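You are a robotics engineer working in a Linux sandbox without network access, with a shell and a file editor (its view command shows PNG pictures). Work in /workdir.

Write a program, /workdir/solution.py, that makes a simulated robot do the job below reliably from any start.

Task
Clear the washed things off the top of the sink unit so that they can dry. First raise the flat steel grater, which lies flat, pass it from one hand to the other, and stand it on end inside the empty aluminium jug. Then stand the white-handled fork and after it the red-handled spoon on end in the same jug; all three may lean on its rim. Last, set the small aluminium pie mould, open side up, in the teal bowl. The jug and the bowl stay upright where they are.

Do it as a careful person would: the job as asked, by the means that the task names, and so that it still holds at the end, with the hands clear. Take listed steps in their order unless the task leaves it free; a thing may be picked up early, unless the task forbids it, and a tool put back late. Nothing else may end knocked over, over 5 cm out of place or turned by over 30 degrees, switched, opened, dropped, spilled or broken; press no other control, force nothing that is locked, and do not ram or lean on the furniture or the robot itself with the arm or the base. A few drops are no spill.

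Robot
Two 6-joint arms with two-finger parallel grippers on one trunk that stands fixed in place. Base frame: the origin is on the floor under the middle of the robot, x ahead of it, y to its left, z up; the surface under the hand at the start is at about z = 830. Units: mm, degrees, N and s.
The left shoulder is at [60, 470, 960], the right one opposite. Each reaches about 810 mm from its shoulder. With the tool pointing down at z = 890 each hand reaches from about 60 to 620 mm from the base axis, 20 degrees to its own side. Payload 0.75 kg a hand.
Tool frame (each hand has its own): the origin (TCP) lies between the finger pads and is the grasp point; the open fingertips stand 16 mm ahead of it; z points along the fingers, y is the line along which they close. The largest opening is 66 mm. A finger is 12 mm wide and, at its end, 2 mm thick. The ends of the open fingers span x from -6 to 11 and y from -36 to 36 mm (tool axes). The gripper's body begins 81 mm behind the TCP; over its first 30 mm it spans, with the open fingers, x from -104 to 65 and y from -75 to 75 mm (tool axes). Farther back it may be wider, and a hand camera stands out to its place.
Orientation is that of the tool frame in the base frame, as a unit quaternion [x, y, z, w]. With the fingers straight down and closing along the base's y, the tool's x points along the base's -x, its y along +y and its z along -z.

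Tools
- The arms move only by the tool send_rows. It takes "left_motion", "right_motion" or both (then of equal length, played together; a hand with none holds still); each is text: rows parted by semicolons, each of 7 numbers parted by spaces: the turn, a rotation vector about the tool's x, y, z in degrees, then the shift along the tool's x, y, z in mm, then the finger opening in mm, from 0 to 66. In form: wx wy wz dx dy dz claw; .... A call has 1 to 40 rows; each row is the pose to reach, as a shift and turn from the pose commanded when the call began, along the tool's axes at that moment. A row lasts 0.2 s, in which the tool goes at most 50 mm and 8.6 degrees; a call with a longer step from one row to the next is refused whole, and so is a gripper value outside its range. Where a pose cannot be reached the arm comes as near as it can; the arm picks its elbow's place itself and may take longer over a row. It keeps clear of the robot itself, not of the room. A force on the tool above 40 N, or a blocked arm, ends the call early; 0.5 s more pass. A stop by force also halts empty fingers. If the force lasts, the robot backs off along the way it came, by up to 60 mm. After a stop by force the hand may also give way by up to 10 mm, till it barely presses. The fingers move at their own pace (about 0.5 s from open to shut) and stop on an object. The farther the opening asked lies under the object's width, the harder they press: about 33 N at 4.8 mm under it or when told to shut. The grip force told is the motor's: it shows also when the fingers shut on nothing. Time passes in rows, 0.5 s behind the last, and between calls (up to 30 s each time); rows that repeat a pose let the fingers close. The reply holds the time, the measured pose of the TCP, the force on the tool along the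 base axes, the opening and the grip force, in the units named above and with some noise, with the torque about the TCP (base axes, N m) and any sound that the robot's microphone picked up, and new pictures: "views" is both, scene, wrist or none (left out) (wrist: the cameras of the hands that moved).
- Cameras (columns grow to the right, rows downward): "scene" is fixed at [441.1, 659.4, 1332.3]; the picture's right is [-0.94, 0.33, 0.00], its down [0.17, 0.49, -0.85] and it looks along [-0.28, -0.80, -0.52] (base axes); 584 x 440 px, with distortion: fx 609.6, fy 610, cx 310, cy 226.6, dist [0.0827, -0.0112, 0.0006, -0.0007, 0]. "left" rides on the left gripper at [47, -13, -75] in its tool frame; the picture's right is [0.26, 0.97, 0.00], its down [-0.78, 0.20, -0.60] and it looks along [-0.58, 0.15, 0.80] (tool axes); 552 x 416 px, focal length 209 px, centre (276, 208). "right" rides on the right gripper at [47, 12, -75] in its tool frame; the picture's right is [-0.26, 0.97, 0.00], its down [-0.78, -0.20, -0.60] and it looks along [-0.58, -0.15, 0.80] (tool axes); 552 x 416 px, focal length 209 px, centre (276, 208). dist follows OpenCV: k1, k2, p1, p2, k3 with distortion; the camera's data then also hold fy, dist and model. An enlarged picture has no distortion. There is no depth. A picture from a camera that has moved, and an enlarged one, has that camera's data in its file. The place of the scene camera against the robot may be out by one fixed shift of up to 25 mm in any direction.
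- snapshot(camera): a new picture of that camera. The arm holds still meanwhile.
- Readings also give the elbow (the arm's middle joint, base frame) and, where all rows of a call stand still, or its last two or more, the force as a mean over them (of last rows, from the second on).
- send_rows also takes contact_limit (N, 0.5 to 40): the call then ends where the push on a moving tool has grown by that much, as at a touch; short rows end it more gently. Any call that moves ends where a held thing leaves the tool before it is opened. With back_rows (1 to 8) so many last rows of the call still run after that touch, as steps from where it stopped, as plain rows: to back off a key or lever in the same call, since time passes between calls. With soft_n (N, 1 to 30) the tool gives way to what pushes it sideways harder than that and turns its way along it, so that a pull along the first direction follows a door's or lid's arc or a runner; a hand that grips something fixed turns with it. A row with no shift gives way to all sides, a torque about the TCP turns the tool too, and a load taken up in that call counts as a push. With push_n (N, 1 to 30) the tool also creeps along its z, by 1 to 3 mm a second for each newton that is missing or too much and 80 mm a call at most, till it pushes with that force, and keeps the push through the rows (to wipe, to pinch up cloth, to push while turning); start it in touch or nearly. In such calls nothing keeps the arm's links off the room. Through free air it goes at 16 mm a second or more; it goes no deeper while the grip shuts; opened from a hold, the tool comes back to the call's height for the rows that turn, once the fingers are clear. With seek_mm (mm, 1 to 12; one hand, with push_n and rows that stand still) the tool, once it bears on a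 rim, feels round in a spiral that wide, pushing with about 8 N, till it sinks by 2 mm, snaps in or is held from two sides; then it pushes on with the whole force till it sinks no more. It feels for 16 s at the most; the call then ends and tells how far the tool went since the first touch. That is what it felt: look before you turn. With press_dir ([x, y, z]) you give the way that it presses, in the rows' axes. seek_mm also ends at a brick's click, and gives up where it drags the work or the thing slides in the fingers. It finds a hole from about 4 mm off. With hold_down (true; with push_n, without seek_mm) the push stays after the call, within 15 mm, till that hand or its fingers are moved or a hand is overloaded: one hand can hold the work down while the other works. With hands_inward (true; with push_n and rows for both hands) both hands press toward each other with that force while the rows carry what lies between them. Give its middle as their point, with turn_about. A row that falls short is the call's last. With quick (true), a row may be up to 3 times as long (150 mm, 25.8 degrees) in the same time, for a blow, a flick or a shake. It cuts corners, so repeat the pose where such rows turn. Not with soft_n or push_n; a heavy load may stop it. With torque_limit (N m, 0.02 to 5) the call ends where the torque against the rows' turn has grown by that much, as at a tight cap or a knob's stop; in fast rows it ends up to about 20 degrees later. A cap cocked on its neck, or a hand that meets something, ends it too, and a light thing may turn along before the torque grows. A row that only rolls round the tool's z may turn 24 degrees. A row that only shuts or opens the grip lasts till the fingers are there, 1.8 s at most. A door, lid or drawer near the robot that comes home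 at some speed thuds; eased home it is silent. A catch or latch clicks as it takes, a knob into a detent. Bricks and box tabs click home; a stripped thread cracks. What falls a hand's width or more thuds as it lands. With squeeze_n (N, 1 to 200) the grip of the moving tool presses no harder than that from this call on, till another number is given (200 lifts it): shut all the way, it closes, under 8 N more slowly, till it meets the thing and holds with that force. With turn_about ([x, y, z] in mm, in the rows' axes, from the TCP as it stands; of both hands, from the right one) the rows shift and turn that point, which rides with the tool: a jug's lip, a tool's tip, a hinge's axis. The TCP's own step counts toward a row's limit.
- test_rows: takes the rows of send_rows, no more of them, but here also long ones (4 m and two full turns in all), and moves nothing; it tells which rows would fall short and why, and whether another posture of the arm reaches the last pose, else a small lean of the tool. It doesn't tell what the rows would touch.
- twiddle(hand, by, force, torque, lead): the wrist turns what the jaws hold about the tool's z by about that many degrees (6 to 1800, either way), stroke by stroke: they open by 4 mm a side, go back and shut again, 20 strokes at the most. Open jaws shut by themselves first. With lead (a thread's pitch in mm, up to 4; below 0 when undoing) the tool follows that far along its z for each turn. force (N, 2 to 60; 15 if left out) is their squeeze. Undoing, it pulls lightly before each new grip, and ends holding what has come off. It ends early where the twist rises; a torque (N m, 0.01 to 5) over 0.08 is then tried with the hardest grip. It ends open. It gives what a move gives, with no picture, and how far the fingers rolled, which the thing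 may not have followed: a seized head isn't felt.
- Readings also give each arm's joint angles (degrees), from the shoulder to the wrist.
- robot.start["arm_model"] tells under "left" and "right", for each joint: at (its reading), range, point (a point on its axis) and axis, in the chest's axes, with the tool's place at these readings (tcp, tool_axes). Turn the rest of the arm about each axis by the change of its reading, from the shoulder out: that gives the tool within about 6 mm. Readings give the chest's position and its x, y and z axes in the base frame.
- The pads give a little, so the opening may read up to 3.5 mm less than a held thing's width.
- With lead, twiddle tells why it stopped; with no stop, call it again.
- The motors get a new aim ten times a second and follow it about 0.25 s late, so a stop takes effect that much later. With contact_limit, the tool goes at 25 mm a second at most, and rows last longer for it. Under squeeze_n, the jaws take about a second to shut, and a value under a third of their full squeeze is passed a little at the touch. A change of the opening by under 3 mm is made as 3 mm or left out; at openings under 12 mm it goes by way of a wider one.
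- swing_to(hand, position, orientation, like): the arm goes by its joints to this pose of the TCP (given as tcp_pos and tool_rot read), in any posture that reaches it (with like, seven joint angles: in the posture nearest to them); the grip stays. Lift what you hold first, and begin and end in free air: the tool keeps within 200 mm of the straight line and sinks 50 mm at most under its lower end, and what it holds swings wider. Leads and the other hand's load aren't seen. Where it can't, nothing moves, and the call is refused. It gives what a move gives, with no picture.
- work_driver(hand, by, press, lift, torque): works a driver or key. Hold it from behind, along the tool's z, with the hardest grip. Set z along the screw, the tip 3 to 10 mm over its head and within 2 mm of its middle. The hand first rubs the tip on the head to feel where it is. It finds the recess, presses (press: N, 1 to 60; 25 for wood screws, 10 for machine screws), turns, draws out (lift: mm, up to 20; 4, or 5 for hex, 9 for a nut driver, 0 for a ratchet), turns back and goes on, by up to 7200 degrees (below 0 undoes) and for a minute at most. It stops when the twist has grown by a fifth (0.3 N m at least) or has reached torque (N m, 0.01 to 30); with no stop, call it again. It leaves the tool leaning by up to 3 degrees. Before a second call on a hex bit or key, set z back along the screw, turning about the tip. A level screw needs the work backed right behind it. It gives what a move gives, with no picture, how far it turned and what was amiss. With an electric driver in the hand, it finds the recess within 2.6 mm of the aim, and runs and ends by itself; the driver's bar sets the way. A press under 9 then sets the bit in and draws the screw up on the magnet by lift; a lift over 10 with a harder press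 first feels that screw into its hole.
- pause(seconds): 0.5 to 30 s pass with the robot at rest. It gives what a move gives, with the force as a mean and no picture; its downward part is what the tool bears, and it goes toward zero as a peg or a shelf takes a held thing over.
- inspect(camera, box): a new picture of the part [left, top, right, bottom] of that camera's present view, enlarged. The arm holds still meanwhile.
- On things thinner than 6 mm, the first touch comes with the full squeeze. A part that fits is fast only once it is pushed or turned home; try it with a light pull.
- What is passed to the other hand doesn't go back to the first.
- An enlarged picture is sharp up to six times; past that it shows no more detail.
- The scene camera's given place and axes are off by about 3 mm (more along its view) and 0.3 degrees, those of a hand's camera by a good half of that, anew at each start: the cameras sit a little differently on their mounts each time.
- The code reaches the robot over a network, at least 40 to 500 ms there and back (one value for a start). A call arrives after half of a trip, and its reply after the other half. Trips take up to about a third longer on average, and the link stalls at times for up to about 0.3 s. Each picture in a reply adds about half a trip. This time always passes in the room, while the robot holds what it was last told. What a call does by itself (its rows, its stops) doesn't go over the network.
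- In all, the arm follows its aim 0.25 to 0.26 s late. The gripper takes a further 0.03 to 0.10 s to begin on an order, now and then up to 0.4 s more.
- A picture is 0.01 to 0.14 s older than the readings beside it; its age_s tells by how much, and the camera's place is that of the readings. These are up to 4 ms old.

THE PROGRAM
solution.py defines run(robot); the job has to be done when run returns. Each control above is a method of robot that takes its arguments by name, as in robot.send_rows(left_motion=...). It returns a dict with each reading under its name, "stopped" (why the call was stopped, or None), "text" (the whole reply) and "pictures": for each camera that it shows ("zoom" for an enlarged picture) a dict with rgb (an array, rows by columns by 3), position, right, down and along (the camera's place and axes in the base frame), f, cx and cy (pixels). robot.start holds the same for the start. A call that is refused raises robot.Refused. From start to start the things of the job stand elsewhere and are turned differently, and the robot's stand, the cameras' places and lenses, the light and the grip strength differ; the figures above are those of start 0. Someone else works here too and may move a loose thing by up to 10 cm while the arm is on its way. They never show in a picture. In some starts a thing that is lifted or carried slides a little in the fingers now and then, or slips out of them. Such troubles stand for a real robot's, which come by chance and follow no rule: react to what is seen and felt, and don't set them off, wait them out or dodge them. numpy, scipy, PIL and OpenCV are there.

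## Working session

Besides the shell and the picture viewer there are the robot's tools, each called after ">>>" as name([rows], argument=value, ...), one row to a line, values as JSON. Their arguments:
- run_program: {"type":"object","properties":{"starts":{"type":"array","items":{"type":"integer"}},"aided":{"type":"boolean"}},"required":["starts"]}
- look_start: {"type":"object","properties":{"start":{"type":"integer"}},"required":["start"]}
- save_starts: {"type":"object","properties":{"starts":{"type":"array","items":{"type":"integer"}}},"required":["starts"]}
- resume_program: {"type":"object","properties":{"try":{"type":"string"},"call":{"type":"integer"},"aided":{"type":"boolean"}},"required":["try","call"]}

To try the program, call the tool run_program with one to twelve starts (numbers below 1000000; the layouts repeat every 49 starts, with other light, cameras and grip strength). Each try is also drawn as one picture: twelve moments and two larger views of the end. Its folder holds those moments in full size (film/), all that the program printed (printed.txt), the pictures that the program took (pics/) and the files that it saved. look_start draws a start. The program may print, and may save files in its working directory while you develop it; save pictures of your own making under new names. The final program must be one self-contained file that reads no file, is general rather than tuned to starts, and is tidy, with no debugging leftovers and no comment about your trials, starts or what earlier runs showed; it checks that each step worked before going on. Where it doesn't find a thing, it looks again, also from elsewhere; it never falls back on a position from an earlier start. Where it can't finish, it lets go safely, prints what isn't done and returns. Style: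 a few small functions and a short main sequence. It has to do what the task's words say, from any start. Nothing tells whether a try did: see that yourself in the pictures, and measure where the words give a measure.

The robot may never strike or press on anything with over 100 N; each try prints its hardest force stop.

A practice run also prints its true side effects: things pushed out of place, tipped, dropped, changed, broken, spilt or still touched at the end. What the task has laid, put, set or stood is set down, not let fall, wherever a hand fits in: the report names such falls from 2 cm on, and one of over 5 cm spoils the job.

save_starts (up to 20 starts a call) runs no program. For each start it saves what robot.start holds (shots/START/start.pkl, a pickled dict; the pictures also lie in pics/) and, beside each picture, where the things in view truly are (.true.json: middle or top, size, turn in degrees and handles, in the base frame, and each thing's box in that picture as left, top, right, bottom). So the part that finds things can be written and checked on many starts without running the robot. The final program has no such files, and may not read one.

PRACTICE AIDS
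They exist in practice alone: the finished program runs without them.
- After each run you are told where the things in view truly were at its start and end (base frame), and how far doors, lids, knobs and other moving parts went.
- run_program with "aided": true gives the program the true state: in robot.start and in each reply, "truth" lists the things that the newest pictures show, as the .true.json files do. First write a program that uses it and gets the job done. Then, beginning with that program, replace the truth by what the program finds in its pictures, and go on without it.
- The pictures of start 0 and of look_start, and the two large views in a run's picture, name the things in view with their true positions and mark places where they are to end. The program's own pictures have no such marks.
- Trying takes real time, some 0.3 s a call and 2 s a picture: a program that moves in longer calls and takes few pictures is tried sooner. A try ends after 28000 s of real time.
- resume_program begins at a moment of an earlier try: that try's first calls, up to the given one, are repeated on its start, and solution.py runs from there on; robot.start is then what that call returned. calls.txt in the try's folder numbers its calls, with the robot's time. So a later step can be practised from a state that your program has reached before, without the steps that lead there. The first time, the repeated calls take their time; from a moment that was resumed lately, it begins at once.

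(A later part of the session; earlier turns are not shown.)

View /tmp/ev020.png

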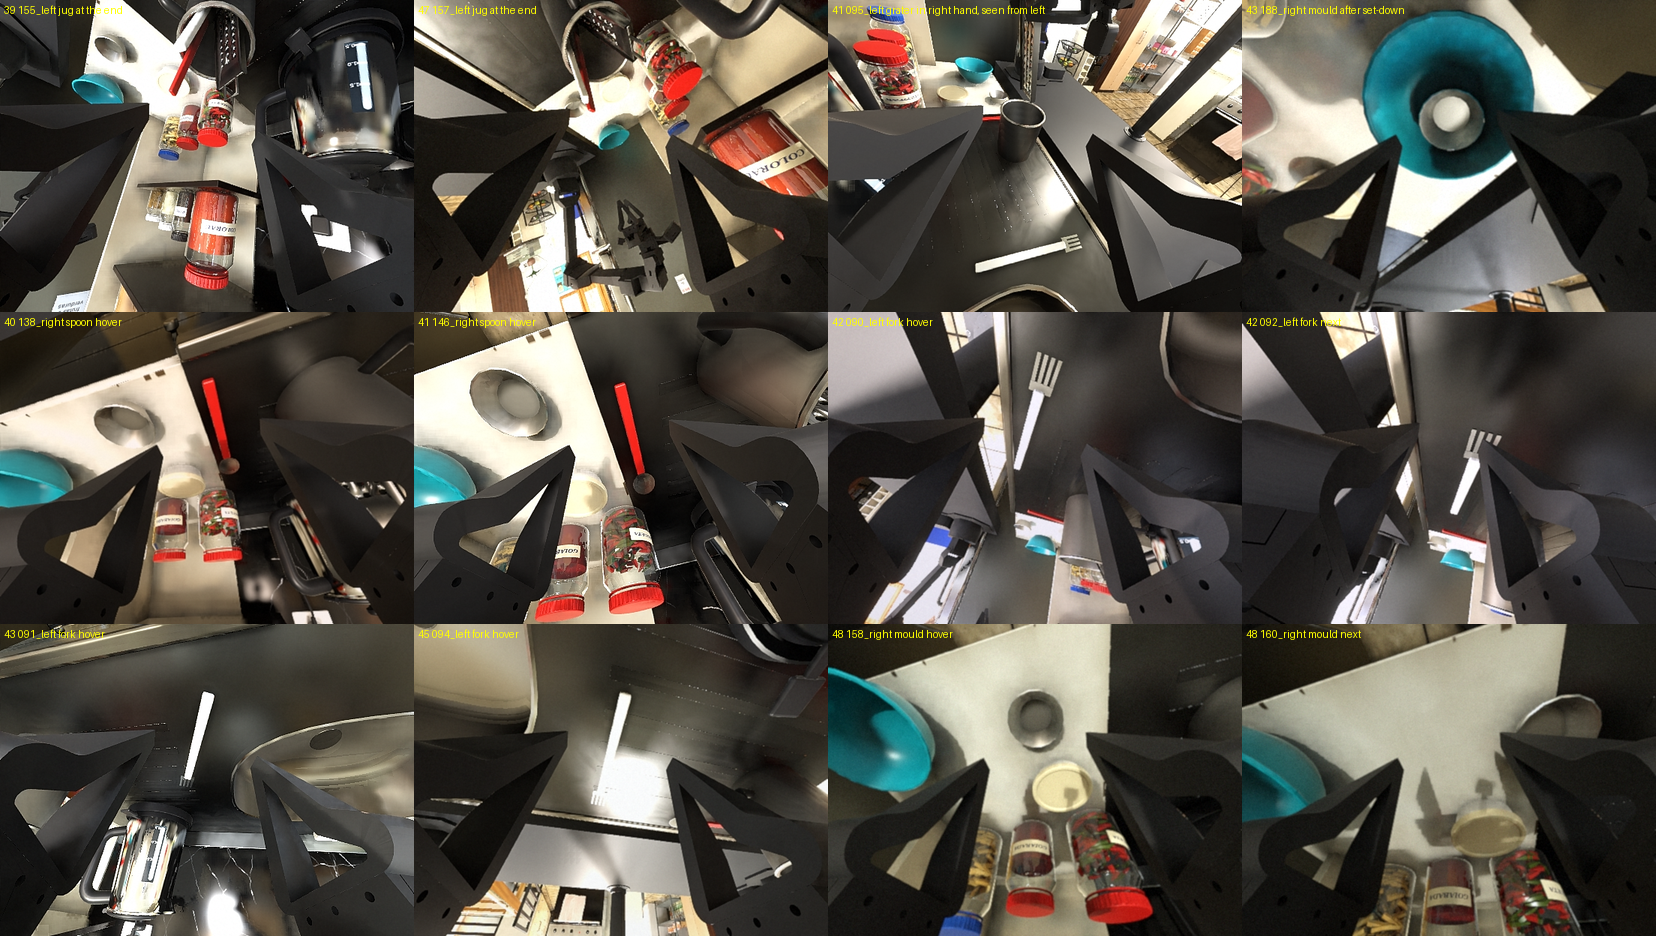

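```bash
cd /workdir && cmp solution.py runs/020_start48/solution.py && echo same; cat runs/020_start*/printed.txt | sort | uniq -c
```

```text
same
     10 All put away.
      3 Trouble: the fork is not where it should be
      2 Trouble: the fork slipped out of the left hand
      1 Trouble: the grater slipped out of the left hand
      2 Trouble: the mould is not where it should be
      2 Trouble: the spoon is not where it should be
      3 Trouble: the spoon slipped out of the right hand
```

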